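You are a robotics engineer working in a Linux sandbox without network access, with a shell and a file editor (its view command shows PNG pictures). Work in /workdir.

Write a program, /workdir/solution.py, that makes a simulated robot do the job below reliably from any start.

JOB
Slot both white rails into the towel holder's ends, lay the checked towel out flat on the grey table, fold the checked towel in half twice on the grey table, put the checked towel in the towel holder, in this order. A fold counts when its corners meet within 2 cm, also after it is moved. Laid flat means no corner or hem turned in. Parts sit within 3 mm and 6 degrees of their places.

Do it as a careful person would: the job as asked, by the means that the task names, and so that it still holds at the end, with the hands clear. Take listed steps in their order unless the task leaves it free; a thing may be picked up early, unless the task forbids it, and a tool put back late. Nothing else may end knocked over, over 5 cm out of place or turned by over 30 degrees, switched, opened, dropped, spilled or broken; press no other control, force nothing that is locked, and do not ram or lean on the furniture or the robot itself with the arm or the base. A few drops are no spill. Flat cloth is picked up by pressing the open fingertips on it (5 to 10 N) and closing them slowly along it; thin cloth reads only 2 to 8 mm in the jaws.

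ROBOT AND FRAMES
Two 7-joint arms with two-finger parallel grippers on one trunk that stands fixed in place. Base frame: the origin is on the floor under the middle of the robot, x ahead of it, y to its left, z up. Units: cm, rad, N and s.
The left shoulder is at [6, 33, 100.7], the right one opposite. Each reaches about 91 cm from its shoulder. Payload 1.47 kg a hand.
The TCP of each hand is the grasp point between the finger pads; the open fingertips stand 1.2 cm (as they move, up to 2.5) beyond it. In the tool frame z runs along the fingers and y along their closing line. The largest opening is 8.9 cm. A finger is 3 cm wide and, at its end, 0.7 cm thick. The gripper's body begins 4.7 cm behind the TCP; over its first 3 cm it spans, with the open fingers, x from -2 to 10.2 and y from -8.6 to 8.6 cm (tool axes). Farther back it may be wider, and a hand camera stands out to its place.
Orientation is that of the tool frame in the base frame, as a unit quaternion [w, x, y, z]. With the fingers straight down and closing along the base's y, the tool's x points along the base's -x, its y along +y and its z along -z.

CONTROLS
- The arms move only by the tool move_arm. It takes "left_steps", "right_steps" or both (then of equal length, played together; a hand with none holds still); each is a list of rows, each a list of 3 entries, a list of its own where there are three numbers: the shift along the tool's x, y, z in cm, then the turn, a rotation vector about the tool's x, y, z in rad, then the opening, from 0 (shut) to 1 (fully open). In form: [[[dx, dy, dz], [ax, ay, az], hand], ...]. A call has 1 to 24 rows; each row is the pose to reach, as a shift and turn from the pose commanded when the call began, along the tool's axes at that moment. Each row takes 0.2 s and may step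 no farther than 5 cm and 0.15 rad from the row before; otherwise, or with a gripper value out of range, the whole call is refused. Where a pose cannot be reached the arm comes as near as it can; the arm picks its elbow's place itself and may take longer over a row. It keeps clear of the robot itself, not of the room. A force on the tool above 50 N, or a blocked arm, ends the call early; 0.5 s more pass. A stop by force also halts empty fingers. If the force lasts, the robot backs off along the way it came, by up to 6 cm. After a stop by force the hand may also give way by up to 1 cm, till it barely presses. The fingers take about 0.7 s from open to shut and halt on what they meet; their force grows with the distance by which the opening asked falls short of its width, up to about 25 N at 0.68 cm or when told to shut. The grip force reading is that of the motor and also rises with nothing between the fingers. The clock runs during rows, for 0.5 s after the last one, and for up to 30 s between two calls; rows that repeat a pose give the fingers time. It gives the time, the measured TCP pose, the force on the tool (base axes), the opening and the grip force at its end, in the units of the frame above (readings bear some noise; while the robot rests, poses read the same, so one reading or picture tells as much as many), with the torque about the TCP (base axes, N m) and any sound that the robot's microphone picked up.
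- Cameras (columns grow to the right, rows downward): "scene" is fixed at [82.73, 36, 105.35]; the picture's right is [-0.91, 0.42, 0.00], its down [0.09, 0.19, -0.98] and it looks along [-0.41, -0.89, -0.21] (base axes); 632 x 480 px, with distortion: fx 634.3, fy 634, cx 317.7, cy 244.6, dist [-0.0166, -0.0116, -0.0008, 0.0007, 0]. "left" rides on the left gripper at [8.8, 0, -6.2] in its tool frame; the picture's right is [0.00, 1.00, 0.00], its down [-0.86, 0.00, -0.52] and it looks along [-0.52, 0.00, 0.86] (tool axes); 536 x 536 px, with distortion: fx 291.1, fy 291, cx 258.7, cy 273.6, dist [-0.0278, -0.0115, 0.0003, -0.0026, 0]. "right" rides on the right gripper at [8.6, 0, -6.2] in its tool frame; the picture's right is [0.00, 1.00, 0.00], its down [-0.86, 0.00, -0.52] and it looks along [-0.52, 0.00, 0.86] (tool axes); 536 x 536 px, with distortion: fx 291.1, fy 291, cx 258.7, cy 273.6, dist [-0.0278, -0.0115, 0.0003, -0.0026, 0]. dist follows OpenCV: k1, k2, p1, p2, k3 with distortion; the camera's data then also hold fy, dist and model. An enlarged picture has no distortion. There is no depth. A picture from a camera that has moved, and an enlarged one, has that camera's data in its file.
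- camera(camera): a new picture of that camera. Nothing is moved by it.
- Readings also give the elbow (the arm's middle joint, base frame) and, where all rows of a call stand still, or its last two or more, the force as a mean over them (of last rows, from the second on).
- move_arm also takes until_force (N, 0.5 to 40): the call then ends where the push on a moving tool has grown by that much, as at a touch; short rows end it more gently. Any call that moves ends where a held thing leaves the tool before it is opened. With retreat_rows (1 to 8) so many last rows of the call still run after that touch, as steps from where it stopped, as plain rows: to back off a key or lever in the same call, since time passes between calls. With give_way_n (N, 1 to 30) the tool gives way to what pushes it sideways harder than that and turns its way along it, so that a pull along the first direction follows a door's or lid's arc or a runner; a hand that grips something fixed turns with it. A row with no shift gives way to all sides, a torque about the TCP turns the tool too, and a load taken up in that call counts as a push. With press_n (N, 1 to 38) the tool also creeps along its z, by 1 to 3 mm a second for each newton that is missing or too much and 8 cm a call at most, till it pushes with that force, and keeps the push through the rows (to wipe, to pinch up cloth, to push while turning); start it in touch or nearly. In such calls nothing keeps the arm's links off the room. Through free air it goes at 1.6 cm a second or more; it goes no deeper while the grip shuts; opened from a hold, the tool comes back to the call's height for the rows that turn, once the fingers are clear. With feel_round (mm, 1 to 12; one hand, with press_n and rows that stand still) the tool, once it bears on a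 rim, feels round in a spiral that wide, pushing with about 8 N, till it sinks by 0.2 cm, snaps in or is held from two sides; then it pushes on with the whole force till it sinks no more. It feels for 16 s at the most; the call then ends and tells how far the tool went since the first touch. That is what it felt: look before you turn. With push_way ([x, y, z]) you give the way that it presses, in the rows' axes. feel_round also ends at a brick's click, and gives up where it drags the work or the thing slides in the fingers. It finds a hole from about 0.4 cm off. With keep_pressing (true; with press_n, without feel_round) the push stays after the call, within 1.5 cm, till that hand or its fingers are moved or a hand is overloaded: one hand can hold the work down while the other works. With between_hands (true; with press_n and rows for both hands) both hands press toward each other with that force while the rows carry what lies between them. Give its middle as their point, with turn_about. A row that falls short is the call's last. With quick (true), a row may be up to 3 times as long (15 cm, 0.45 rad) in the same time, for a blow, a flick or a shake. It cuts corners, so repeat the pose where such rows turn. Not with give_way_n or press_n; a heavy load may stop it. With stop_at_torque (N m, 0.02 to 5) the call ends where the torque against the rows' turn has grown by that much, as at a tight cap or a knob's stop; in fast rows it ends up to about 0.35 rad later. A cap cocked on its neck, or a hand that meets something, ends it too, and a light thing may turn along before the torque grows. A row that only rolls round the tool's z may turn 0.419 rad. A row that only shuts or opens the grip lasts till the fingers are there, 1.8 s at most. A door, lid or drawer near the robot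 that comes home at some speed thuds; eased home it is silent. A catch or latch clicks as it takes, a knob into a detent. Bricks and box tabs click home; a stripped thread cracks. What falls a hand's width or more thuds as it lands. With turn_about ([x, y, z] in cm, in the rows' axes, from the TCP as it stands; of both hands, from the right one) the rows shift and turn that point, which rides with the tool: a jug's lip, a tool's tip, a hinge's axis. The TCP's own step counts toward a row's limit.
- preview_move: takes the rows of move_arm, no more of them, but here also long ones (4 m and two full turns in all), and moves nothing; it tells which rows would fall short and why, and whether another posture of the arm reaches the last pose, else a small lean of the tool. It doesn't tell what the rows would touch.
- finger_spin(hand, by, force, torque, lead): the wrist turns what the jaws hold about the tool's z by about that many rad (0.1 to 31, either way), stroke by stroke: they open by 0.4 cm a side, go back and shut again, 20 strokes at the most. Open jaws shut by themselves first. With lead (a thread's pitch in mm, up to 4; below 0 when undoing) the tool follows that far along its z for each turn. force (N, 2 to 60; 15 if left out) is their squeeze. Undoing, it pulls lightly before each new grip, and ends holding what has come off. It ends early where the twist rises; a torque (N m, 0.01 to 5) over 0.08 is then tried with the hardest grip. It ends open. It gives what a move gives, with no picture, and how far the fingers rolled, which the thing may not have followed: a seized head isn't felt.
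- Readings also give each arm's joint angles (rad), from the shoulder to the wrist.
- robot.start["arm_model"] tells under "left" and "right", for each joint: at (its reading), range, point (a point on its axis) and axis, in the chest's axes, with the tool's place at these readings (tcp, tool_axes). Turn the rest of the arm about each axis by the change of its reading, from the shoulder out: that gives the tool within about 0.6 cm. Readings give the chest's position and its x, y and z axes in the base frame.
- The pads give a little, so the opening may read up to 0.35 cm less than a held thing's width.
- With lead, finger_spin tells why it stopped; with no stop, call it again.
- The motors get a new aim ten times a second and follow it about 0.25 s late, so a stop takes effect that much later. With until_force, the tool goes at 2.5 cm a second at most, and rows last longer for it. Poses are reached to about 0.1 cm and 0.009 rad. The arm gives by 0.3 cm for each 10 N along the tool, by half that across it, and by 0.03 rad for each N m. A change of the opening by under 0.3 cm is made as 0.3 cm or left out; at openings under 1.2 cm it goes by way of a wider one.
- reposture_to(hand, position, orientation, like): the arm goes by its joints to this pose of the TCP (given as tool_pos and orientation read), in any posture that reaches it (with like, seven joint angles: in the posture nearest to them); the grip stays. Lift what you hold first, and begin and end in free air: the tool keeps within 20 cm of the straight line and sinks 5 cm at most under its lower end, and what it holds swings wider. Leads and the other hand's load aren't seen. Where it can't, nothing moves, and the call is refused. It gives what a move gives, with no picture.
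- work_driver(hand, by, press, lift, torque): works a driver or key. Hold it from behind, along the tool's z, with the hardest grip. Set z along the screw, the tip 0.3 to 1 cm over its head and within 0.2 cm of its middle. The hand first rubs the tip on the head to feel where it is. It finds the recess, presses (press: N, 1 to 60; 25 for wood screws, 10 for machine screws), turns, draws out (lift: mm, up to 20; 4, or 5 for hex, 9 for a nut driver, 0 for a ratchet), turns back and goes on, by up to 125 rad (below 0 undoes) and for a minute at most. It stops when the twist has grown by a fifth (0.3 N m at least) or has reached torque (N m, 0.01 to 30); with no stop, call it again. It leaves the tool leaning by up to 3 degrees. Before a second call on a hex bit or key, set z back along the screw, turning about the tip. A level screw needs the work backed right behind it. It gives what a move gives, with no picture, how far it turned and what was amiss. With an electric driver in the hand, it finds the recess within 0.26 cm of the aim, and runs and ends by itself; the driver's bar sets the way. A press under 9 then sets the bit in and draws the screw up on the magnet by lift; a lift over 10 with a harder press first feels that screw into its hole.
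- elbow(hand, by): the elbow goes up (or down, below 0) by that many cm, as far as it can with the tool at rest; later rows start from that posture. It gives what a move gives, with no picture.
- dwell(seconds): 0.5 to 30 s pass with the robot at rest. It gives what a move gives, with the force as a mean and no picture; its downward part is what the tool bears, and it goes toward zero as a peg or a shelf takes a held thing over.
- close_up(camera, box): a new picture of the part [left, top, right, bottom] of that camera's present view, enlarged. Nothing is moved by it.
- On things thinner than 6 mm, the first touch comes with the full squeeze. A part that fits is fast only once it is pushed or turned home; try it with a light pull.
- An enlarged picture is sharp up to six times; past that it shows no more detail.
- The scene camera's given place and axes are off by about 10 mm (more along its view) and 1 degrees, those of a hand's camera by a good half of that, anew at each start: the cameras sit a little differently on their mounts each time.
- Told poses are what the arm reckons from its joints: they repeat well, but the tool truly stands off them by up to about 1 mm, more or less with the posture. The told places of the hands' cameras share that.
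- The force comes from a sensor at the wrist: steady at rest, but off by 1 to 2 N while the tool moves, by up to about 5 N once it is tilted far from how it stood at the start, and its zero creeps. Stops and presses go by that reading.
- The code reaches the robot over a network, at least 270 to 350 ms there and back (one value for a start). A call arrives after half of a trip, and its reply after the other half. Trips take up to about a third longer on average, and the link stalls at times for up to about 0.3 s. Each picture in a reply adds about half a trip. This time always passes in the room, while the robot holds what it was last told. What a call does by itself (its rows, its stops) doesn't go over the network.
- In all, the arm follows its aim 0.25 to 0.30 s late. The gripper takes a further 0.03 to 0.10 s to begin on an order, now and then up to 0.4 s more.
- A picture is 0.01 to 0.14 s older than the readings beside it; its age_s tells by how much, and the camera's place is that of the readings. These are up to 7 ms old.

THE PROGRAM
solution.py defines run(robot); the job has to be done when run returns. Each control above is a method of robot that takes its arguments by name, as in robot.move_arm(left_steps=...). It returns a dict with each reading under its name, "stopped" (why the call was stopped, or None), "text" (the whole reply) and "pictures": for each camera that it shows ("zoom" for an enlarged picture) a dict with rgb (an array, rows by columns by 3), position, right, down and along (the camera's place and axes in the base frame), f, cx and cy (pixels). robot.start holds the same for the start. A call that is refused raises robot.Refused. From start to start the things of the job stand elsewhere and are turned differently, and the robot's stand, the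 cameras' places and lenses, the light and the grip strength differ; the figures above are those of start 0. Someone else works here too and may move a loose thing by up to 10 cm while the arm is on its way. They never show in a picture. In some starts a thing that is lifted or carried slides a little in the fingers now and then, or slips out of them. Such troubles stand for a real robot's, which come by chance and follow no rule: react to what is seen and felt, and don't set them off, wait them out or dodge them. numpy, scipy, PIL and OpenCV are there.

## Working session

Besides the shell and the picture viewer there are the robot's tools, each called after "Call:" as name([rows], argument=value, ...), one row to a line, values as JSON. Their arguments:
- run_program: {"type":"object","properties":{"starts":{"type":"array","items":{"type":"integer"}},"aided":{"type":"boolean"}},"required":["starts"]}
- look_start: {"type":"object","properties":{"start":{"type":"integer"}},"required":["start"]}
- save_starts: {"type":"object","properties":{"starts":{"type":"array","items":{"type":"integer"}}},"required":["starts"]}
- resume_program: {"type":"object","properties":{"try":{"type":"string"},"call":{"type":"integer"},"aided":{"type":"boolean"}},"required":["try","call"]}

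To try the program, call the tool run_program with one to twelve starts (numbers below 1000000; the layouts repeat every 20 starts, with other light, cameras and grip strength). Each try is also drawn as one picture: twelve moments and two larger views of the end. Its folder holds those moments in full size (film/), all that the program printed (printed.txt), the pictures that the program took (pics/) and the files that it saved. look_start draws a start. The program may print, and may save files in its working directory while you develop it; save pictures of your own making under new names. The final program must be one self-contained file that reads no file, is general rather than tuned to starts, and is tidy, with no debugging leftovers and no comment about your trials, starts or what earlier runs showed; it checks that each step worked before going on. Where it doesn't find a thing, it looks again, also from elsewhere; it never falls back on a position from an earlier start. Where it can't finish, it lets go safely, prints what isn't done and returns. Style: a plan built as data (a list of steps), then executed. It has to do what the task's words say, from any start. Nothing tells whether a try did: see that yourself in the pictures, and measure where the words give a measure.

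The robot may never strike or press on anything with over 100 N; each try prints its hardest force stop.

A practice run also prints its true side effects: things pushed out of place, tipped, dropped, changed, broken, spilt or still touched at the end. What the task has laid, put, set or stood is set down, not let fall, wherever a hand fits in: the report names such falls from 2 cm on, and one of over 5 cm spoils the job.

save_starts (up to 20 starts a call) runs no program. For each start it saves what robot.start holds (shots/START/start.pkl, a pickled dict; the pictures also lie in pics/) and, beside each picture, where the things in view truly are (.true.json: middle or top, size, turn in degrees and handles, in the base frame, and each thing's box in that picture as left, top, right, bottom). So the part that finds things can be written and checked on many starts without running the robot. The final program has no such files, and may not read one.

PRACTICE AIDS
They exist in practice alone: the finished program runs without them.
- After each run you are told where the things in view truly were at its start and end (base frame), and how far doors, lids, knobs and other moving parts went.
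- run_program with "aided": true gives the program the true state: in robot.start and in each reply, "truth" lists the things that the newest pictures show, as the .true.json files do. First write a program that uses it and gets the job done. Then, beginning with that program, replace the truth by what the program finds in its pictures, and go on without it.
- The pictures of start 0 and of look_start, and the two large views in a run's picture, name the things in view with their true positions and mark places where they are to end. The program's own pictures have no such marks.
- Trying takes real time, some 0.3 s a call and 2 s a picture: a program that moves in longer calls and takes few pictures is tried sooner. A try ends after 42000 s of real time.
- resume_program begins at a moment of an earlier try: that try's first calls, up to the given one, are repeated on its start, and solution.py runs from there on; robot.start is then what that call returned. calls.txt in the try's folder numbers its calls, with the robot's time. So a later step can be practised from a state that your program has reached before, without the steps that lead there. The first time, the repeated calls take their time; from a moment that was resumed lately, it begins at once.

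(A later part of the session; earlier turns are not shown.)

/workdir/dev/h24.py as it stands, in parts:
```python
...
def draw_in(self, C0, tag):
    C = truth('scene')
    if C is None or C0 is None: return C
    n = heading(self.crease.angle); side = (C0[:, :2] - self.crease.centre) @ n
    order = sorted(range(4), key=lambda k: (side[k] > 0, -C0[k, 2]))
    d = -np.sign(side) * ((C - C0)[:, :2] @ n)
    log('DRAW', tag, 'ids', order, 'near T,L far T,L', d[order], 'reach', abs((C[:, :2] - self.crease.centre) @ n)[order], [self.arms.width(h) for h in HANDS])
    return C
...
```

Call:
run_program(starts=[280,281,282,283,285,286,287,288,290,293,294,297], aided=true)

```text
start 280: the program ran to its end; ended at 1039 s after 359 calls; force stops 0; side effects: none; picture: runs/084_start280/film.png
truly, at the start (base frame, cm): towel holder middle [51.0, -52.2, 76.5], turned -93.0 degrees; white rail middle [51.2, -48.6, 76.9], turned -3.0 degrees; white rail middle [50.8, -55.8, 76.9], turned -3.0 degrees; checked towel middle [56.0, -15.1, 76.3], its own corners [[46.2, -16.8, 74.1], [52.9, -24.6, 74.9], [69.2, -6.7, 74.1], [50.2, -18.6, 78.7]], 18% lying open; grey table top [68.5, -28.0, 74.0], turned 90.0 degrees; towel holder top [51.0, -52.2, 74.8], turned -93.0 degrees
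truly, at the end (base frame, cm): towel holder middle [52.1, -48.2, 76.5], turned -107.0 degrees; white rail middle [66.9, -52.8, 76.9], turned -108.0 degrees; white rail middle [37.2, -43.6, 76.9], turned -107.0 degrees; checked towel middle [58.2, -6.3, 75.1], its own corners [[72.4, -7.8, 74.1], [71.9, -11.0, 74.1], [45.8, -10.9, 74.3], [48.4, -8.6, 74.1]], 33% lying open; grey table top [68.5, -28.0, 74.0], turned 90.0 degrees; towel holder top [52.1, -48.2, 74.8], turned -107.0 degrees
Could not slot the first rail: stopped in row 1 (right hand): the held thing left the tool; the commanded pose is now the measured one.
Could not slot the second rail: stopped in row 1 (right hand): the held thing left the tool; the commanded pose is now the measured one.
Could not slot the second rail: the rail is not in the jaws.
Could not take it by a hem: stopped in row 11 (right hand): the held thing left the tool; the commanded pose is now the measured one.
Could not fold it in half again: the lower layer has left the jaws.
time cap

start 281: the program ran to its end; ended at 1030 s after 366 calls; force stops 0; side effects: none; picture: runs/084_start281/film.png
truly, at the start (base frame, cm): towel holder middle [42.1, -55.4, 76.5], turned 78.0 degrees; white rail middle [41.3, -58.9, 76.9], turned 168.0 degrees; white rail middle [42.8, -51.9, 76.9], turned 168.0 degrees; checked towel middle [46.0, -20.2, 76.3], its own corners [[36.2, -21.8, 74.1], [42.9, -29.6, 74.9], [59.2, -11.7, 74.1], [40.2, -23.6, 78.7]], 18% lying open; grey table top [58.5, -33.0, 74.0], turned 90.0 degrees; towel holder top [42.1, -55.4, 74.8], turned 78.0 degrees; laundry tub middle [48.2, 17.4, 78.2], turned -79.0 degrees
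truly, at the end (base frame, cm): towel holder middle [42.3, -55.5, 76.5], turned 78.0 degrees; white rail middle [27.1, -52.3, 76.9], turned 79.0 degrees; white rail middle [57.5, -58.7, 76.9], turned 78.0 degrees; checked towel middle [36.4, -19.1, 74.5], its own corners [[55.5, -35.0, 74.6], [54.2, -2.7, 74.6], [32.3, -3.4, 74.3], [32.6, -29.7, 74.2]], 64% lying open; grey table top [58.5, -33.0, 74.0], turned 90.0 degrees; towel holder top [42.3, -55.5, 74.8], turned 78.0 degrees; laundry tub middle [48.2, 17.4, 78.2], turned -79.0 degrees
Could not take it by a hem: no corner lies next to the held one.
Could not lay the towel flat: the towel's far hem does not lie open.
Could not lay the towel flat: the towel's far hem does not lie open.
Could not take it by a hem: no corner lies next to the held one.
time cap

start 282: the program ran to its end; ended at 924 s after 365 calls; force stops 0; side effects: none; picture: runs/084_start282/film.png
truly, at the start (base frame, cm): towel holder middle [44.4, -49.7, 76.5], turned 161.0 degrees; white rail middle [47.8, -50.8, 76.9], turned -109.0 degrees; white rail middle [40.9, -48.6, 76.9], turned -109.0 degrees; checked towel middle [51.0, -15.1, 76.3], its own corners [[41.2, -16.8, 74.1], [47.9, -24.6, 74.9], [64.2, -6.7, 74.1], [45.2, -18.6, 78.7]], 18% lying open; grey table top [63.5, -28.0, 74.0], turned 90.0 degrees; towel holder top [44.4, -49.7, 74.8], turned 161.0 degrees; laundry tub middle [73.4, 18.7, 78.2], turned -100.0 degrees
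truly, at the end (base frame, cm): towel holder middle [44.4, -49.7, 76.5], turned 161.0 degrees; white rail middle [49.5, -34.9, 76.9], turned -19.0 degrees; white rail middle [39.5, -64.5, 76.9], turned -19.0 degrees; checked towel middle [69.4, -8.7, 75.8], its own corners [[58.9, -16.1, 74.1], [74.0, -13.9, 74.3], [72.8, -15.1, 74.1], [57.0, -10.2, 76.3]], 19% lying open; grey table top [63.5, -28.0, 74.0], turned 90.0 degrees; towel holder top [44.4, -49.7, 74.8], turned 161.0 degrees
Could not pinch its new middle: the jaws do not catch the lower layer.
Could not fold it in half again: stopped in row 3 (right hand): the held thing left the tool; the commanded pose is now the measured one.
Could not take the opposite corner: the towel does not hang from a corner.
time cap

start 283: the program ran to its end; ended at 1024 s after 351 calls; force stops 0; side effects: none; picture: runs/084_start283/film.png
truly, at the start (base frame, cm): towel holder middle [49.5, -47.7, 76.5], turned 12.0 degrees; white rail middle [45.9, -48.4, 76.9], turned 102.0 degrees; white rail middle [53.0, -46.9, 76.9], turned 102.0 degrees; checked towel middle [46.0, -10.2, 76.3], its own corners [[36.2, -11.8, 74.1], [42.9, -19.6, 74.9], [59.2, -1.7, 74.1], [40.2, -13.6, 78.7]], 18% lying open; grey table top [58.5, -23.0, 74.0], turned 90.0 degrees; towel holder top [49.5, -47.7, 74.8], turned 12.0 degrees; laundry tub middle [49.3, 24.9, 78.2], turned -104.0 degrees
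truly, at the end (base frame, cm): towel holder middle [49.5, -47.7, 76.5], turned 12.0 degrees; white rail middle [52.7, -62.9, 76.9], turned -168.0 degrees; white rail middle [46.2, -32.4, 76.9], turned -168.0 degrees; checked towel middle [29.7, -7.4, 75.3], its own corners [[30.8, 13.6, 74.1], [27.5, 4.9, 74.1], [39.4, -23.2, 74.1], [32.9, -26.0, 74.3]], 30% lying open; grey table top [58.5, -23.0, 74.0], turned 90.0 degrees; towel holder top [49.5, -47.7, 74.8], turned 12.0 degrees; laundry tub middle [49.3, 24.9, 78.2], turned -104.0 degrees
Could not gather its closed edge: the jaws did not catch the layers of the folded towel neatly.
Could not see that the second fold meets: the towel's corners do not meet.
Could not take it by a hem: no corner lies next to the held one.
Could not take it by a hem: no corner lies next to the held one.
time cap

start 285: the program ran to its end; ended at 955 s after 334 calls; force stops 0; side effects: none; picture: runs/084_start285/film.png
truly, at the start (base frame, cm): towel holder middle [48.4, -42.5, 76.5], turned 83.0 degrees; white rail middle [47.9, -46.0, 76.9], turned 173.0 degrees; white rail middle [48.8, -38.9, 76.9], turned 173.0 degrees; checked towel middle [56.0, -10.2, 76.3], its own corners [[46.2, -11.8, 74.1], [52.9, -19.6, 74.9], [69.2, -1.7, 74.1], [50.2, -13.6, 78.7]], 18% lying open; grey table top [68.5, -23.0, 74.0], turned 90.0 degrees; towel holder top [48.4, -42.5, 74.8], turned 83.0 degrees
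truly, at the end (base frame, cm): towel holder middle [48.5, -42.5, 76.5], turned 83.0 degrees; white rail middle [33.1, -40.6, 76.9], turned 83.0 degrees; white rail middle [63.9, -44.3, 76.9], turned 83.0 degrees; checked towel middle [36.5, -8.4, 74.4], its own corners [[40.3, 6.1, 74.1], [35.2, -19.6, 74.2], [53.8, -22.0, 74.1], [51.2, 1.9, 74.1]], 48% lying open; grey table top [68.5, -23.0, 74.0], turned 90.0 degrees; towel holder top [48.5, -42.5, 74.8], turned 83.0 degrees; laundry tub middle [70.9, 23.9, 78.2], turned -114.0 degrees
Could not slot the second rail: stopped in row 6 (right hand): the held thing left the tool; the commanded pose is now the measured one.
Could not pinch its new middle: the jaws do not catch the lower layer.
Could not pinch its new middle: the jaws do not catch the lower layer.
Could not lay the towel flat: the towel's far hem does not lie open.
Could not lay the towel flat: the towel's far hem does not lie open.
time cap

start 286: the program ran to its end; ended at 967 s after 329 calls; force stops 0; side effects: none; picture: runs/084_start286/film.png
truly, at the start (base frame, cm): towel holder middle [47.7, -45.7, 76.5], turned 161.0 degrees; white rail middle [51.1, -46.8, 76.9], turned -109.0 degrees; white rail middle [44.3, -44.5, 76.9], turned -109.0 degrees; checked towel middle [46.0, -10.1, 76.3], its own corners [[36.2, -11.8, 74.1], [42.9, -19.6, 74.9], [59.2, -1.7, 74.1], [40.2, -13.6, 78.7]], 18% lying open; grey table top [58.5, -23.0, 74.0], turned 90.0 degrees; towel holder top [47.7, -45.7, 74.8], turned 161.0 degrees
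truly, at the end (base frame, cm): towel holder middle [47.8, -45.8, 76.5], turned 161.0 degrees; white rail middle [42.8, -60.5, 76.9], turned 161.0 degrees; white rail middle [52.9, -31.0, 76.9], turned 161.0 degrees; checked towel middle [35.7, -4.6, 74.4], its own corners [[57.9, 7.6, 74.1], [50.8, -24.7, 74.1], [32.5, -18.3, 74.5], [32.9, 10.9, 75.3]], 68% lying open; grey table top [58.5, -23.0, 74.0], turned 90.0 degrees; towel holder top [47.8, -45.8, 74.8], turned 161.0 degrees; laundry tub middle [58.3, 28.5, 78.2], turned -64.0 degrees
Could not pinch its new middle: the jaws do not catch the lower layer.
Could not pinch its new middle: the jaws do not catch the lower layer.
Could not lay the towel flat: move_arm was refused: row 14 steps farther than a row can; nothing moved.
Could not take the opposite corner: the towel does not hang from a corner.
time cap

start 287: the program ran to its end; ended at 947 s after 322 calls; force stops 0; side effects: none; picture: runs/084_start287/film.png
truly, at the start (base frame, cm): towel holder middle [59.2, -48.1, 76.5], turned -143.0 degrees; white rail middle [62.0, -45.9, 76.9], turned -53.0 degrees; white rail middle [56.3, -50.3, 76.9], turned -53.0 degrees; checked towel middle [61.0, -10.2, 76.3], its own corners [[51.2, -11.8, 74.1], [57.9, -19.6, 74.9], [74.2, -1.7, 74.1], [55.2, -13.6, 78.7]], 18% lying open; grey table top [73.5, -23.0, 74.0], turned 90.0 degrees; towel holder top [59.2, -48.1, 74.8], turned -143.0 degrees
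truly, at the end (base frame, cm): towel holder middle [59.2, -48.0, 76.5], turned -143.0 degrees; white rail middle [49.8, -35.6, 76.9], turned 37.0 degrees; white rail middle [68.6, -60.4, 76.9], turned 37.0 degrees; checked towel middle [71.5, -5.9, 76.1], its own corners [[66.7, -9.0, 74.1], [53.8, -0.9, 74.4], [73.7, -15.8, 74.3], [72.2, -11.6, 77.0]], 21% lying open; grey table top [73.5, -23.0, 74.0], turned 90.0 degrees; towel holder top [59.2, -48.0, 74.8], turned -143.0 degrees
Could not slot the first rail: stopped in row 15 (right hand): the held thing left the tool; the commanded pose is now the measured one.
Could not slot the second rail: stopped in row 15 (right hand): the held thing left the tool; the commanded pose is now the measured one.
Could not slot the second rail: stopped in row 22 (right hand): the arm was blocked; the commanded pose is now the measured one.
Could not slot the second rail: the rail lay too near the holder's wall.
Could not fold it in half again: the lower layer has left the jaws.
Could not take the opposite corner: the towel does not hang from a corner.
time cap

start 288: the program ran to its end; ended at 961 s after 312 calls; force stops 0; side effects: none; picture: runs/084_start288/film.png
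truly, at the start (base frame, cm): towel holder middle [55.4, -29.6, 76.5], turned -128.0 degrees; white rail middle [57.6, -26.7, 76.9], turned -38.0 degrees; white rail middle [53.2, -32.4, 76.9], turned -38.0 degrees; checked towel middle [61.0, -0.1, 76.3], its own corners [[51.2, -1.8, 74.1], [57.9, -9.6, 74.9], [74.2, 8.3, 74.1], [55.2, -3.6, 78.7]], 18% lying open; grey table top [73.5, -13.0, 74.0], turned 90.0 degrees; towel holder top [55.4, -29.6, 74.8], turned -128.0 degrees
truly, at the end (base frame, cm): towel holder middle [55.4, -29.6, 76.5], turned -127.0 degrees; white rail middle [43.0, -20.2, 76.9], turned 53.0 degrees; white rail middle [67.8, -39.1, 76.9], turned 53.0 degrees; checked towel middle [44.0, 10.3, 74.9], its own corners [[59.9, 24.6, 74.1], [52.6, -6.9, 74.5], [40.4, -3.7, 74.1], [46.5, 23.5, 74.2]], 43% lying open; grey table top [73.5, -13.0, 74.0], turned 90.0 degrees; towel holder top [55.4, -29.6, 74.8], turned -127.0 degrees
Could not fold it in half again: the lower layer has left the jaws.
Could not take it by a hem: no corner lies next to the held one.
time cap

start 290: the program ran to its end; ended at 984 s after 323 calls; force stops 0; side effects: none; picture: runs/084_start290/film.png
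truly, at the start (base frame, cm): towel holder middle [56.8, -55.3, 76.5], turned -102.0 degrees; white rail middle [57.5, -51.8, 76.9], turned -12.0 degrees; white rail middle [56.0, -58.8, 76.9], turned -12.0 degrees; checked towel middle [51.0, -20.1, 76.3], its own corners [[41.2, -21.8, 74.1], [47.9, -29.6, 74.9], [64.2, -11.7, 74.1], [45.2, -23.6, 78.7]], 18% lying open; grey table top [63.5, -33.0, 74.0], turned 90.0 degrees; towel holder top [56.8, -55.3, 74.8], turned -102.0 degrees
truly, at the end (base frame, cm): towel holder middle [56.8, -55.3, 76.5], turned -102.0 degrees; white rail middle [72.0, -58.6, 76.9], turned -102.0 degrees; white rail middle [41.6, -52.1, 76.9], turned -102.0 degrees; checked towel middle [36.4, -15.4, 74.7], its own corners [[32.8, -3.7, 74.1], [33.3, -31.9, 74.4], [60.1, -21.3, 74.4], [40.4, -0.7, 75.5]], 46% lying open; grey table top [63.5, -33.0, 74.0], turned 90.0 degrees; towel holder top [56.8, -55.3, 74.8], turned -102.0 degrees
Could not fold it in half again: the lower layer has left the jaws.
Could not take the opposite corner: stopped in row 21 (left hand): the held thing left the tool; the commanded pose is now the measured one.
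Could not take the opposite corner: the towel does not hang from a corner.
Could not take the opposite corner: the towel does not hang from a corner.
time cap

start 293: the program ran to its end; ended at 1046 s after 378 calls; force stops 0; side effects: none; picture: runs/084_start293/film.png
truly, at the start (base frame, cm): towel holder middle [47.0, -60.3, 76.5], turned 171.0 degrees; white rail middle [50.6, -60.9, 76.9], turned -99.0 degrees; white rail middle [43.5, -59.7, 76.9], turned -99.0 degrees; checked towel middle [46.0, -25.1, 76.3], its own corners [[36.2, -26.8, 74.1], [42.9, -34.6, 74.9], [59.2, -16.7, 74.1], [40.2, -28.6, 78.7]], 18% lying open; grey table top [58.5, -38.0, 74.0], turned 90.0 degrees; towel holder top [47.0, -60.3, 74.8], turned 171.0 degrees; laundry tub middle [54.3, 8.7, 78.2], turned -79.0 degrees
truly, at the end (base frame, cm): towel holder middle [47.1, -60.5, 76.5], turned 171.0 degrees; white rail middle [49.6, -45.2, 76.9], turned -9.0 degrees; white rail middle [44.6, -75.9, 76.9], turned -9.0 degrees; checked towel middle [36.6, -22.2, 74.8], its own corners [[39.0, -18.7, 74.1], [51.1, -31.1, 74.1], [40.8, -40.0, 74.1], [34.4, -8.7, 74.4]], 43% lying open; grey table top [58.5, -38.0, 74.0], turned 90.0 degrees; towel holder top [47.1, -60.5, 74.8], turned 171.0 degrees; laundry tub middle [54.3, 8.7, 78.2], turned -79.0 degrees
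Could not slot the second rail: the rail does not go into its slot.
Could not lay the towel flat: stopped in row 3 (right hand): the held thing left the tool; the commanded pose is now the measured one.
Could not lay the towel flat: the towel's far hem does not lie open.
Could not take it by a hem: no corner lies next to the held one.
time cap

start 294: the program ran to its end; ended at 1008 s after 331 calls; force stops 0; side effects: none; picture: runs/084_start294/film.png
truly, at the start (base frame, cm): towel holder middle [48.7, -38.6, 76.5], turned -19.0 degrees; white rail middle [45.3, -37.4, 76.9], turned 71.0 degrees; white rail middle [52.1, -39.8, 76.9], turned 71.0 degrees; checked towel middle [51.0, -5.1, 76.3], its own corners [[41.2, -6.8, 74.1], [47.9, -14.6, 74.9], [64.2, 3.3, 74.1], [45.2, -8.6, 78.7]], 18% lying open; grey table top [63.5, -18.0, 74.0], turned 90.0 degrees; towel holder top [48.7, -38.6, 74.8], turned -19.0 degrees
truly, at the end (base frame, cm): towel holder middle [48.7, -38.6, 76.5], turned -19.0 degrees; white rail middle [53.9, -23.9, 76.9], turned -19.0 degrees; white rail middle [43.6, -53.3, 76.9], turned -20.0 degrees; checked towel middle [58.3, 6.0, 75.5], its own corners [[58.8, 4.1, 74.1], [80.8, 5.7, 74.6], [55.5, 0.3, 74.1], [45.8, 6.9, 74.2]], 32% lying open; grey table top [63.5, -18.0, 74.0], turned 90.0 degrees; towel holder top [48.7, -38.6, 74.8], turned -19.0 degrees
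Could not fold it in half again: the lower layer has left the jaws.
Could not take it by a hem: the corners in hand do not end one hem.
time cap

start 297: the program ran to its end; ended at 929 s after 304 calls; force stops 0; side effects: none; picture: runs/084_start297/film.png
truly, at the start (base frame, cm): towel holder middle [52.0, -41.1, 76.5], turned 90.0 degrees; white rail middle [52.0, -44.7, 76.9], turned -180.0 degrees; white rail middle [51.9, -37.5, 76.9], turned -180.0 degrees; checked towel middle [46.0, -5.2, 76.3], its own corners [[36.2, -6.8, 74.1], [42.9, -14.6, 74.9], [59.2, 3.3, 74.1], [40.2, -8.6, 78.7]], 18% lying open; grey table top [58.5, -18.0, 74.0], turned 90.0 degrees; towel holder top [52.0, -41.1, 74.8], turned 90.0 degrees; laundry tub middle [52.3, 28.8, 78.2], turned -66.0 degrees
truly, at the end (base frame, cm): towel holder middle [52.0, -41.2, 76.5], turned 90.0 degrees; white rail middle [36.5, -41.2, 76.9], turned 90.0 degrees; white rail middle [67.6, -41.1, 76.9], turned 90.0 degrees; checked towel middle [60.2, -4.9, 76.0], its own corners [[55.2, -5.7, 74.3], [50.0, -1.3, 74.9], [66.1, -10.9, 75.0], [55.7, -7.5, 76.3]], 20% lying open; grey table top [58.5, -18.0, 74.0], turned 90.0 degrees; towel holder top [52.0, -41.2, 74.8], turned 90.0 degrees; laundry tub middle [52.3, 28.8, 78.2], turned -66.0 degrees
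Could not fold it in half again: the lower layer has left the jaws.
Could not take it by a hem: no corner lies next to the held one.
Could not take the opposite corner: the towel does not hang from a corner.
Could not take the opposite corner: the towel does not hang from a corner.
time cap
```

```bash
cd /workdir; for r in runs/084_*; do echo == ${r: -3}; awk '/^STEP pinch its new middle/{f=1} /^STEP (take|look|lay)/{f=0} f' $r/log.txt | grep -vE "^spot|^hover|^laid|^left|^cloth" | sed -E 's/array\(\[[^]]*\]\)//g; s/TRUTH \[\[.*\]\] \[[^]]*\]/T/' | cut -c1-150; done
```

```text
== 280
STEP pinch its new middle 950.6
crease [ 45.5  -10.29] -78.11 skew -4.76
pinch [['right', , 0.39, 7.1, ]]
  moved 966.2 [['right', , 0.39]]
pinch [['left', , 0.31, 7.0, ]]
   T 0.46 79.7 pairs [ 0.5  2.2 31.  32.9 32.9 31. ]
pinch [['left', , 0.59, 8.9, ]]
   T 0.44 79.7 pairs [ 0.6  3.2 28.  30.9 30.9 28. ]
STEP fold it in half again 995.0
landing [ 56.   -11.05] 0.0 1.4
  moved 999.1 [['left', , 0.28], ['right', , 0.39]]
   T 0.11 95.4 pairs [13.4 11.1  1.8 12.  10.4 14.1]
TROUBLE Slipped('the lower layer has left the jaws')
  moved 1011.0 [['left', , 0.28]]
  moved 1022.0 [['left', , 0.28]]
  moved 1029.8 [['left', , 0.28]]
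== 281
== 282
STEP pinch its new middle 648.1
crease [47.86 -9.74] -89.88 skew -5.17
pinch [['right', , 0.6, 6.2, ]]
  moved 668.0 [['right', , 0.6]]
pinch [['left', , 0.24, 6.7, ]]
   T 0.46 79.6 pairs [ 1.8  2.2 31.8 30.9 32.6 30.1]
pinch [['left', , 0.32, 7.2, ]]
   T 0.46 79.6 pairs [ 2.7  2.1 31.3 29.7 32.2 28.9]
pinch [['left', , 1.28, 5.8, ]]
   T 0.46 79.6 pairs [ 2.3  2.1 31.6 30.3 32.4 29.5]
  moved 716.4 [['right', , 0.6]]
TROUBLE Missed('the jaws do not catch the lower layer')
STEP see that the first fold meets 728.6
folded [32.29 22.92 33.1  23.25] 0.83 [33.43, 23.82] [ 36.69   6.66  36.   -25.63  58.89 -26.71  59.93   6.37]
   T 0.49 76.0 pairs [ 2.3  2.1 32.  30.4 32.6 29.8]
STEP pinch its new middle 732.9
crease [48.28 -9.84] 88.29 skew 3.16
pinch [['right', , 1.28, 7.0, ]]
  moved 754.0 [['right', , 1.28]]
pinch [['left', , 0.48, 7.8, ]]
   T 0.46 79.5 pairs [ 2.8  2.1 28.8 26.7 29.4 26.2]
STEP fold it in half again 763.6
landing [ 56.  -12.7] 0.0 0.3
  moved 783.2 [['left', , 0.48], ['right', , 1.28]]
   T 0.12 94.7 pairs [ 9.6  8.9  5.1  2.1  9.1 10. ]
TROUBLE Slipped('stopped in row 3 (right hand): the held thing left the tool; the commanded pose is now the measured one')
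REPOSTURE right 798.0 [ 20.95 -66.02 107.9 ] [-2.58, 1.18, 2.27, 2.01, -0.86, 1.95, -0.27]
   -> 802.5 [ 21.03 -65.95 107.98] [-0.27, -0.53, -0.66, 2.09, -0.32, 1.49, -0.83]
  moved 806.6 [['left', , 0.36]]
  moved 816.0 [['left', , 0.36]]
  moved 824.6 [['left', , 0.36]]
REPOSTURE left 834.0 [ 27.88  38.03 107.81] [0.74, -1.09, -0.48, 2.38, -0.43, 1.77, 0.41]
   -> 836.9 [ 27.93  38.01 108.06] [-0.2, -0.87, -0.01, 2.4, -0.01, 1.61, -0.21]
== 283
STEP pinch its new middle 437.8
crease [46.81 -9.79] -78.34 skew 8.64
pinch [['right', , 0.55, 7.0, ]]
  moved 458.5 [['right', , 0.55]]
pinch [['left', , 0.53, 6.9, ]]
   T 0.45 79.5 pairs [ 0.3  0.5 30.2 30.1 30.4 29.9]
STEP fold it in half again 468.6
landing [56.   -9.52] 0.0 1.4
  moved 472.9 [['left', , 0.53], ['right', , 0.55]]
   T 0.06 95.1 pairs [0.2 0.6 1.1 0.3 0.5 0.9]
  moved 482.1 [['left', , 0.45], ['right', , 0.53]]
  moved 483.3 [['left', , 0.45], ['right', , 0.53]]
   T 0.08 92.3 pairs [2.2 0.8 2.5 0.4 2.1 1. ]
   T 0.26 76.7 pairs [1.2 0.9 0.7 0.7 0.9 1.4]
REPOSTURE left 495.2 [ 27.89  37.92 107.94] [2.37, 0.94, -2.84, 2.4, 0.25, 1.66, -0.56]
   -> 500.5 [ 28.04  38.05 107.96] [-0.2, -0.87, -0.01, 2.4, -0.01, 1.61, -0.21]
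== 285
STEP pinch its new middle 476.8
crease [51.22 -6.41] -29.44 skew 0.14
pinch [['right', , 0.24, 8.3, ]]
  moved 495.9 [['right', , 0.24]]
  moved 498.2 [['right', , 0.24]]
TROUBLE Missed('the jaws do not catch the lower layer')
STEP see that the first fold meets 510.4
folded [34.23 23.06 28.97 23.33] 1.33 [33.78, 24.56] [ 70.83  -6.35  41.91  11.96  31.57  -8.66  55.94 -24.31]
   T 0.48 76.2 pairs [ 0.9  0.5 33.5 33.2 33.9 32.8]
STEP pinch its new middle 520.7
crease [49.84 -7.18] -33.19 skew 11.82
pinch [['right', , 0.32, 8.2, ]]
  moved 538.0 [['right', , 0.32]]
  moved 539.4 [['right', , 0.32]]
TROUBLE Missed('the jaws do not catch the lower layer')
== 286
STEP pinch its new middle 533.5
crease [58.62 -3.3 ] -65.96 skew 12.52
pinch [['right', , 0.23, 8.4, ]]
  moved 549.0 [['right', , 0.23]]
  moved 550.5 [['right', , 0.23]]
TROUBLE Missed('the jaws do not catch the lower layer')
STEP see that the first fold meets 562.8
folded [34.56 23.   30.74 23.04] 0.81 [34.2, 23.96] [ 75.34 -14.73  61.19  16.8   40.89   5.98  53.5  -22.05]
   T 0.49 75.8 pairs [ 2.7  1.2 33.2 31.9 34.3 30.9]
STEP pinch its new middle 571.7
crease [57.36 -3.66] -66.71 skew 15.72
pinch [['right', , 0.23, 7.1, ]]
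  moved 588.6 [['right', , 0.23]]
  moved 590.3 [['right', , 0.23]]
TROUBLE Missed('the jaws do not catch the lower layer')
== 287
STEP pinch its new middle 745.9
crease [53.41 -6.74] -65.5 skew 3.72
pinch [['right', , 0.37, 5.7, ]]
  moved 761.7 [['right', , 0.37]]
pinch [['left', , 0.37, 6.7, ]]
   T 0.45 79.6 pairs [ 0.9  1.7 29.6 31.8 31.1 30.3]
STEP fold it in half again 776.3
landing [56.  -3.2] -8.0 1.4
  moved 780.6 [['left', , 0.22], ['right', , 0.37]]
   T 0.1 95.2 pairs [11.8 12.9  2.4 11.6 14.8 11.7]
TROUBLE Slipped('the lower layer has left the jaws')
  moved 792.8 [['left', , 0.22]]
  moved 802.5 [['left', , 0.22]]
  moved 810.4 [['left', , 0.22]]
== 288
STEP pinch its new middle 484.2
crease [51.73 11.65] -70.32 skew 0.26
pinch [['right', , 0.6, 6.6, ]]
  moved 504.1 [['right', , 0.56]]
pinch [['left', , 0.56, 6.9, ]]
   T 0.46 79.4 pairs [ 0.4  2.2 30.  32.  32.  29.9]
STEP fold it in half again 518.5
landing [59.    7.26] -12.0 1.4
  moved 522.9 [['left', , 0.23], ['right', , 0.56]]
   T 0.11 95.2 pairs [16.  10.6  1.7 12.3 12.  15.7]
TROUBLE Slipped('the lower layer has left the jaws')
  moved 536.1 [['left', , 0.23]]
  moved 546.0 [['left', , 0.23]]
  moved 554.2 [['left', , 0.23]]
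== 290
STEP pinch its new middle 434.6
crease [ 51.   -12.99] -53.76 skew 2.51
pinch [['right', , 0.41, 6.9, ]]
  moved 451.9 [['right', , 0.41]]
pinch [['left', , 0.41, 7.1, ]]
   T 0.45 79.6 pairs [ 1.4  1.4 29.6 31.9 30.8 30.8]
STEP fold it in half again 467.6
landing [ 56.   -10.25] 0.0 1.4
  moved 471.6 [['left', , 0.24], ['right', , 0.41]]
   T 0.11 95.1 pairs [12.9  9.5  2.9 11.6 11.  14.1]
TROUBLE Slipped('the lower layer has left the jaws')
  moved 482.7 [['left', , 0.24]]
  moved 491.7 [['left', , 0.24]]
  moved 499.4 [['left', , 0.24]]
REPOSTURE left 508.5 [ 28.06  37.96 108.21] [0.57, -1.0, -0.41, 2.37, -0.35, 1.72, 0.28]
   -> 510.4 [ 28.04  37.99 108.01] [-0.2, -0.87, -0.01, 2.4, -0.01, 1.61, -0.21]
== 293
== 294
STEP pinch its new middle 747.2
crease [46.12  6.77] -57.39 skew -8.9
pinch [['right', , 0.51, 8.4, ]]
  moved 768.3 [['right', , 0.51]]
pinch [['left', , 0.35, 7.1, ]]
   T 0.47 79.4 pairs [ 2.1  2.3 31.6 31.1 33.1 29.7]
pinch [['left', , 0.45, 7.8, ]]
   T 0.45 79.4 pairs [ 2.2  2.3 29.6 28.9 31.  27.5]
STEP fold it in half again 800.7
landing [59.    2.42] -4.0 1.4
  moved 804.9 [['left', , 0.26], ['right', , 0.51]]
   T 0.11 95.2 pairs [11.5 15.   9.   0.5 11.9 14.7]
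TROUBLE Slipped('the lower layer has left the jaws')
REPOSTURE right 812.3 [ 20.92 -65.98 108.08] [-2.24, 1.49, 2.44, 1.96, -1.07, 2.31, -0.04]
   -> 816.9 [ 21. -66. 108.] [-0.27, -0.53, -0.66, 2.09, -0.32, 1.49, -0.83]
  moved 821.1 [['left', , 0.26]]
  moved 830.3 [['left', , 0.26]]
  moved 838.3 [['left', , 0.26]]
== 297
STEP pinch its new middle 461.5
crease [52.75 -3.51] -65.99 skew 8.59
pinch [['right', , 0.51, 6.9, ]]
  moved 482.2 [['right', , 0.51]]
pinch [['left', , 0.57, 6.7, ]]
   T 0.44 79.4 pairs [ 0.5  0.6 29.6 29.9 30.2 29.3]
STEP fold it in half again 496.7
landing [56.   -8.01] 0.0 1.4
  moved 501.2 [['left', , 0.24], ['right', , 0.51]]
   T 0.13 95.0 pairs [13.7 10.8  2.3 12.4 12.7 13.6]
TROUBLE Slipped('the lower layer has left the jaws')
  moved 514.2 [['left', , 0.24]]
  moved 524.0 [['left', , 0.24]]
  moved 532.0 [['left', , 0.24]]
```

```bash
cd /workdir; cat dev/c6.py; python3 dev/c6.py 082; python3 dev/c6.py 081 078 2>&1 | head -40
```

```text
import glob,re,sys,numpy as np
def tr(t):
    C=np.array(eval(re.search(r'TRUTH (\[\[.*?\]\])',t).group(1))); return C,float(re.search(r'\] ([\d.]+) ([\d.]+) pairs',t).group(2))
for d in sorted(sum([glob.glob(f'/workdir/runs/{a}*') for a in sys.argv[1:]],[])):
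    L=open(d+'/log.txt').read().splitlines(); on=False; out=[]; half=''
    for i,l in enumerate(L):
        if l.startswith('STEP'):
            if 'new middle' in l:
                if out: print(d[-12:],' '.join(out))
                on=True; out=[half]
            elif 'again' not in l and 'second fold' not in l: on=False
            step=l
        if l.startswith('folded') and 'first fold' in step and 'TRUTH' in L[i+1]: half='h'+'/'.join(L[i+1].split('pairs [')[1].split()[:2])
        if not on: continue
        if l.startswith('VARIANT'): out.append('V'+l[-1])
        if l.startswith('pinch'): out.append(l.split("'")[1][0].upper()+re.findall(r'\]\)?,? (\d\.\d+)',l)[0])
        if l.startswith('  moved'): out.append('m('+','.join(re.findall(r'\]\)?,? (\d\.\d+)',l))+')')
        if l.startswith('folded') and 'TRUTH' in L[i+1]:
            C,z=tr(L[i+1]); out.append('=> %.1f top %.1f'%(max(np.linalg.norm(a-b) for a in C for b in C),z-74))
        if l.startswith('TROUBLE'): out.append('!'+l[8:40])
    if out: print(d[-12:],' '.join(out))
082_start260 h0.7/0.5 V0 R0.51 m(0.51) L0.72 m(0.39,0.51) m(0.39,0.45) m(0.39,0.45) => 2.8 top 3.4 !Trouble("the towel's corners do 
082_start262 h0.5/0.6 V2 R0.27 m(0.27) m(0.3) !Missed('the jaws do not catch th
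082_start265 h1./0.5 V2 R0.29 m(0.29) m(0.29) !Missed('the jaws do not catch th
082_start266 h0.5/0.2 V0 R0.51 m(0.51) L1.25 L0.45 m(0.45,0.51) m(0.38,0.48) m(0.38,0.48) => 2.7 top 2.0 !Trouble("the towel's corners do 
082_start267 h1./0.7 V1 R0.37 m(0.37) L0.65 m(0.51,0.37) m(0.37,0.37) m(0.37,0.37) => 2.8 top 1.8
082_start272 h0.4/0.6 V0 R0.53 m(0.53) L0.68 m(0.4,0.53) m(0.4,0.48) m(0.4,0.48) => 3.0 top 1.7
082_start273 h0.2/0.6 V1 R0.58 m(0.58) L0.79 m(0.47,0.58) m(0.4,0.36) m(0.4,0.36) => 1.6 top 1.5 !Trouble("the towel's corners do 
078_start221 h0.6/0.4 R0.45 m(0.45) L0.63 m(0.59,0.45) m(0.45,0.38) m(0.45,0.38) !Trouble('the towel could not be 
078_start227 h0.6/0.2 R0.57 m(0.53) L0.46 m(0.23,0.53) m(0.23,0.49) m(0.23,0.49) => 21.8 top 4.5 !Trouble("the towel's corners do 
078_start228 h0.5/0.2 R0.52 m(0.52) L0.52 m(0.52,0.52) m(0.43,0.49) m(0.43,0.49) => 1.1 top 2.1
078_start230 h2.6/4.4 R0.81 m(0.28) L0.36 L0.36 L0.59 m(0.28,0.28) m(0.28,0.28) !OutOfReach('left hand out of rea m(0.28) m(0.25) m(0.25)
078_start231 h0.9/0.6 R0.45 m(0.45) L0.4 m(0.25,0.45) m(0.25,0.4) !OutOfReach('left hand out of rea m(0.25) m(0.25) m(0.25)
078_start235 h1./0.2 R0.53 m(0.53) L0.72 m(0.72,0.53) m(0.6,0.48) m(0.6,0.48) => 1.3 top 1.4
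081_start242 h0.3/0.2 R0.46 m(0.23) m(0.23) !Missed('the jaws do not catch th
081_start243 h0.7/0.4 R0.59 m(0.59) L0.59 m(0.59,0.59) m(0.43,0.4) m(0.43,0.4) => 1.4 top 2.0
081_start244 h0.5/0.2 R0.56 m(0.56) L0.45 L1.29 m(1.29,0.56) m(1.12,0.48) m(1.12,0.48) => 22.1 top 5.0 !Trouble("the towel's corners do 
081_start245 h0.7/0.4 R0.33 m(0.33) m(0.33) !Missed('the jaws do not catch th
081_start245 h0.7/0.3 R0.33 m(0.33) m(0.33) !Missed('the jaws do not catch th
081_start247 h0.6/0.9 R0.53 m(0.53) L0.71 m(0.53,0.53) m(0.44,0.48) m(0.44,0.48) => 1.3 top 1.8
081_start250 h0.9/0.6 R0.44 m(0.44) L0.8 m(0.52,0.44) m(0.48,0.4) m(0.48,0.4) => 1.7 top 1.6
```

```bash
cd /workdir; for r in runs/082_*; do if grep -q VARIANT $r/log.txt; then echo == ${r: -3}; awk '/^STEP pinch its new middle/{f=1} /^STEP (take|look|lay)/{f=0} f' $r/log.txt | grep -E "^VARIANT|^DRAW|^STEP fold|TRUTH" | awk '/^STEP fold/{g=1} !/TRUTH/ || g' | sed -E 's/TRUTH (\[\[.*\]\]) \[[^]]*\]/T \1/; s/near T,L far T,L//' | cut -c1-190; fi; done
```

```text
== 260
VARIANT 0
DRAW right 0 ids [1, 2, 0, 3]  [ 0.01  0.1   0.04 -0.  ] reach [16.8  17.2  16.72 16.05] [4.77, 0.51]
DRAW lifted ids [1, 2, 0, 3]  [0.32 0.32 0.23 0.19] reach [16.5  16.98 16.53 15.86] [4.77, 0.51]
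DRAW left 5.0 ids [1, 2, 0, 3]  [0.74 0.79 0.27 0.18] reach [15.76 16.19 16.26 15.68] [4.95, 0.51]
DRAW left 3.8 ids [1, 2, 0, 3]  [1.4  1.4  0.78 0.82] reach [15.1  15.58 15.75 15.04] [3.72, 0.51]
DRAW left 2.7 ids [1, 2, 0, 3]  [1.92 1.97 1.47 1.51] reach [14.58 15.02 15.06 14.35] [2.67, 0.51]
DRAW left shut ids [1, 2, 0, 3]  [3.05 2.18 2.03 1.66] reach [13.44 14.8  14.5  14.21] [0.72, 0.51]
STEP fold it in half again 498.0
   T [[0.8, -0.8, 4.8], [-0.2, 1.3, 6.1], [-0.5, -0.1, 3.6], [-0.2, -0.4, 4.1]] 0.06 95.1 pairs [1.3 2.9 2.7 0.7 1.9 2.6]
   T [[1.5, 1.0, 5.2], [-1.9, -0.1, 4.1], [-0.0, -0.3, 2.3], [0.5, -0.5, 3.6]] 0.09 92.5 pairs [2.4 2.6 3.7 1.4 3.5 2.5]
   T [[-0.2, 0.6, 0.8], [-1.6, 0.5, 0.1], [1.0, -0.4, 0.1], [0.8, -0.8, 0.3]] 0.26 77.4 pairs [1.8 2.8 1.6 0.5 1.7 2.7]
== 262
VARIANT 2
DRAW right 1.4 ids [1, 2, 0, 3]  [ 0.01  0.01 -0.12 -0.07] reach [16.59 16.81 16.95 16.53] [4.83, 1.25]
DRAW right shut ids [1, 2, 0, 3]  [ 0.04  0.04 -0.1  -0.04] reach [16.56 16.78 16.92 16.5 ] [4.83, 0.27]
DRAW lifted ids [1, 2, 0, 3]  [ 0.07  0.07 -0.02 -0.04] reach [16.53 16.75 16.84 16.51] [4.83, 0.27]
== 265
VARIANT 2
DRAW right 1.4 ids [3, 0, 2, 1]  [-0.01 -0.01  0.01  0.01] reach [16.52 17.   17.01 16.54] [4.81, 1.2]
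DRAW right shut ids [3, 0, 2, 1]  [-0.04 -0.04  0.04  0.04] reach [16.56 17.04 16.97 16.51] [4.81, 0.29]
DRAW lifted ids [3, 0, 2, 1]  [-0.03 -0.03  0.06  0.11] reach [16.54 17.02 16.95 16.44] [4.81, 0.29]
== 266
VARIANT 0
DRAW right 0 ids [1, 2, 0, 3]  [0.05 0.01 0.08 0.04] reach [16.85 17.07 16.45 16.08] [4.83, 0.51]
DRAW lifted ids [1, 2, 0, 3]  [0.23 0.23 0.24 0.24] reach [16.67 16.85 16.3  15.89] [4.83, 0.51]
DRAW left 5.0 ids [1, 2, 0, 3]  [0.92 0.92 0.27 0.27] reach [15.76 15.93 16.02 15.62] [4.77, 0.51]
DRAW left 3.8 ids [1, 2, 0, 3]  [1.48 1.48 0.82 0.82] reach [15.19 15.36 15.47 15.07] [3.65, 0.51]
DRAW left 2.7 ids [1, 2, 0, 3]  [2.19 2.19 1.51 1.51] reach [14.49 14.66 14.79 14.38] [2.43, 0.51]
DRAW left shut ids [1, 2, 0, 3]  [2.62 2.53 2.29 2.29] reach [14.05 14.31 14.   13.6 ] [1.25, 0.51]
DRAW undone ids [1, 2, 0, 3]  [1.06 1.06 0.68 0.68] reach [15.62 15.79 15.62 15.21] [4.8, 0.51]
DRAW left 3.6 ids [1, 2, 0, 3]  [1.71 1.71 1.   1.  ] reach [14.97 15.14 15.29 14.89] [3.55, 0.51]
DRAW left 2.4 ids [1, 2, 0, 3]  [2.36 2.36 1.69 1.69] reach [14.31 14.49 14.6  14.2 ] [2.24, 0.51]
DRAW left 1.3 ids [1, 2, 0, 3]  [2.93 2.84 2.2  2.2 ] reach [13.74 14.01 14.1  13.69] [1.28, 0.51]
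DRAW left 0 ids [1, 2, 0, 3]  [3.42 2.97 2.52 2.52] reach [13.26 13.88 13.77 13.37] [0.45, 0.51]
STEP fold it in half again 556.8
   T [[1.0, -1.2, 6.0], [-0.4, 1.4, 5.9], [-0.8, 0.9, 3.8], [0.1, -1.1, 6.0]] 0.06 96.0 pairs [0.9 2.2 3.  3.1 3.5 2.6]
   T [[1.7, 1.0, 6.4], [-2.0, -0.6, 4.0], [-1.4, -0.6, 2.3], [1.6, 0.2, 5.7]] 0.09 92.4 pairs [1.1 1.8 4.7 4.6 5.4 4.1]
   T [[-0.4, 0.6, 0.6], [-0.8, -0.0, 0.1], [1.8, -0.6, 0.2], [-0.7, 0.1, 0.4]] 0.26 77.3 pairs [0.6 2.7 0.9 2.6 2.5 0.3]
== 267
VARIANT 1
DRAW right 0 ids [1, 2, 0, 3]  [0.02 0.02 0.01 0.01] reach [16.17 16.7  17.4  16.5 ] [4.79, 0.37]
DRAW lifted ids [1, 2, 0, 3]  [0.27 0.23 0.26 0.18] reach [15.93 16.49 17.15 16.33] [4.79, 0.37]
DRAW left 3.6 ids [1, 2, 0, 3]  [0.57 0.57 0.36 0.36] reach [15.35 15.92 16.79 15.97] [3.64, 0.37]
DRAW left 2.4 ids [1, 2, 0, 3]  [1.19 1.1  1.04 0.81] reach [14.73 15.39 16.11 15.52] [2.45, 0.37]
DRAW left 1.3 ids [1, 2, 0, 3]  [1.99 1.81 1.36 1.  ] reach [13.94 14.69 15.79 15.34] [1.39, 0.37]
DRAW left 0 ids [1, 2, 0, 3]  [2.61 2.29 1.91 1.45] reach [13.32 14.2  15.24 14.89] [0.65, 0.37]
STEP fold it in half again 493.1
   T [[0.3, -0.6, 4.3], [0.3, 0.7, 5.8], [-0.4, 0.4, 3.8], [-0.2, -0.4, 3.8]] 0.06 95.4 pairs [0.7 2.1 2.  0.8 1.3 2.3]
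   T [[1.1, 0.1, 5.0], [-1.0, 0.5, 4.4], [-0.4, -0.2, 2.6], [0.2, -0.4, 3.5]] 0.09 92.4 pairs [1.8 2.1 2.3 1.1 2.8 1.8]
   T [[0.2, -0.2, 1.1], [-1.5, 1.2, 0.3], [0.6, -0.2, 0.1], [0.6, -0.6, 0.5]] 0.26 76.9 pairs [0.8 2.5 2.3 0.6 1.1 2.8]
== 272
VARIANT 0
DRAW right 0 ids [3, 0, 2, 1]  [-0.02 -0.02  0.06  0.06] reach [16.51 16.69 16.82 16.23] [4.84, 0.53]
DRAW lifted ids [3, 0, 2, 1]  [0.11 0.16 0.11 0.16] reach [16.38 16.52 16.76 16.14] [4.84, 0.53]
DRAW left 5.0 ids [3, 0, 2, 1]  [0.99 0.95 0.18 0.09] reach [15.39 15.57 16.59 16.05] [5.08, 0.53]
DRAW left 3.8 ids [3, 0, 2, 1]  [1.58 1.53 0.8  0.71] reach [14.81 14.99 15.96 15.43] [3.85, 0.53]
DRAW left 2.7 ids [3, 0, 2, 1]  [1.94 1.89 1.42 1.33] reach [14.44 14.62 15.34 14.81] [2.73, 0.53]
DRAW left shut ids [3, 0, 2, 1]  [3.02 2.16 1.91 1.69] reach [13.37 14.35 14.86 14.45] [0.68, 0.53]
STEP fold it in half again 688.6
   T [[-0.0, -0.2, 4.2], [0.2, -1.1, 4.2], [0.8, -1.1, 4.4], [-0.9, 2.3, 6.6]] 0.06 95.2 pairs [3.6 0.6 0.9 4.4 1.2 4.3]
   T [[-0.2, -0.4, 2.5], [0.6, -0.3, 4.1], [1.5, 0.4, 4.8], [-1.9, 0.3, 4.4]] 0.08 92.7 pairs [2.6 1.3 1.8 3.4 3.  2.6]
   T [[0.8, -0.3, 0.2], [0.5, -0.4, 0.9], [0.6, -0.3, 1.1], [-1.8, 0.9, 0.1]] 0.25 77.1 pairs [2.9 0.2 0.8 2.9 0.9 2.8]
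== 273
VARIANT 1
DRAW right 0 ids [2, 1, 3, 0]  [ 0.1   0.01 -0.02 -0.01] reach [16.87 16.57 16.74 16.73] [4.82, 0.58]
DRAW lifted ids [2, 1, 3, 0]  [0.23 0.24 0.12 0.13] reach [16.74 16.34 16.6  16.59] [4.82, 0.58]
DRAW left 3.6 ids [2, 1, 3, 0]  [0.74 0.63 0.39 0.39] reach [16.   15.71 16.21 16.2 ] [3.6, 0.58]
DRAW left 2.4 ids [2, 1, 3, 0]  [1.37 1.27 1.16 1.15] reach [15.36 15.06 15.44 15.44] [2.38, 0.58]
DRAW left 1.3 ids [2, 1, 3, 0]  [1.8  1.69 1.64 1.54] reach [14.94 14.65 14.96 15.05] [1.33, 0.58]
DRAW left 0 ids [2, 1, 3, 0]  [1.9  1.8  2.31 1.92] reach [14.84 14.54 14.29 14.68] [0.79, 0.58]
STEP fold it in half again 705.4
   T [[-0.1, -0.6, 3.6], [-0.3, 0.2, 3.6], [0.2, 1.2, 4.0], [0.1, -0.8, 4.4]] 0.06 95.3 pairs [0.8 1.2 0.9 2.1 2.  1.4]
   T [[0.7, -0.4, 2.5], [-0.3, -0.2, 2.3], [-1.2, 0.2, 2.2], [0.8, 0.4, 4.1]] 0.08 92.1 pairs [1.8 1.  1.  2.8 2.  2.2]
   T [[0.6, -0.4, 0.7], [0.4, -0.1, 0.6], [-0.7, 0.4, 0.1], [-0.4, 0.0, 0.8]] 0.26 76.5 pairs [1.1 1.3 0.4 0.9 1.6 0.8]
```

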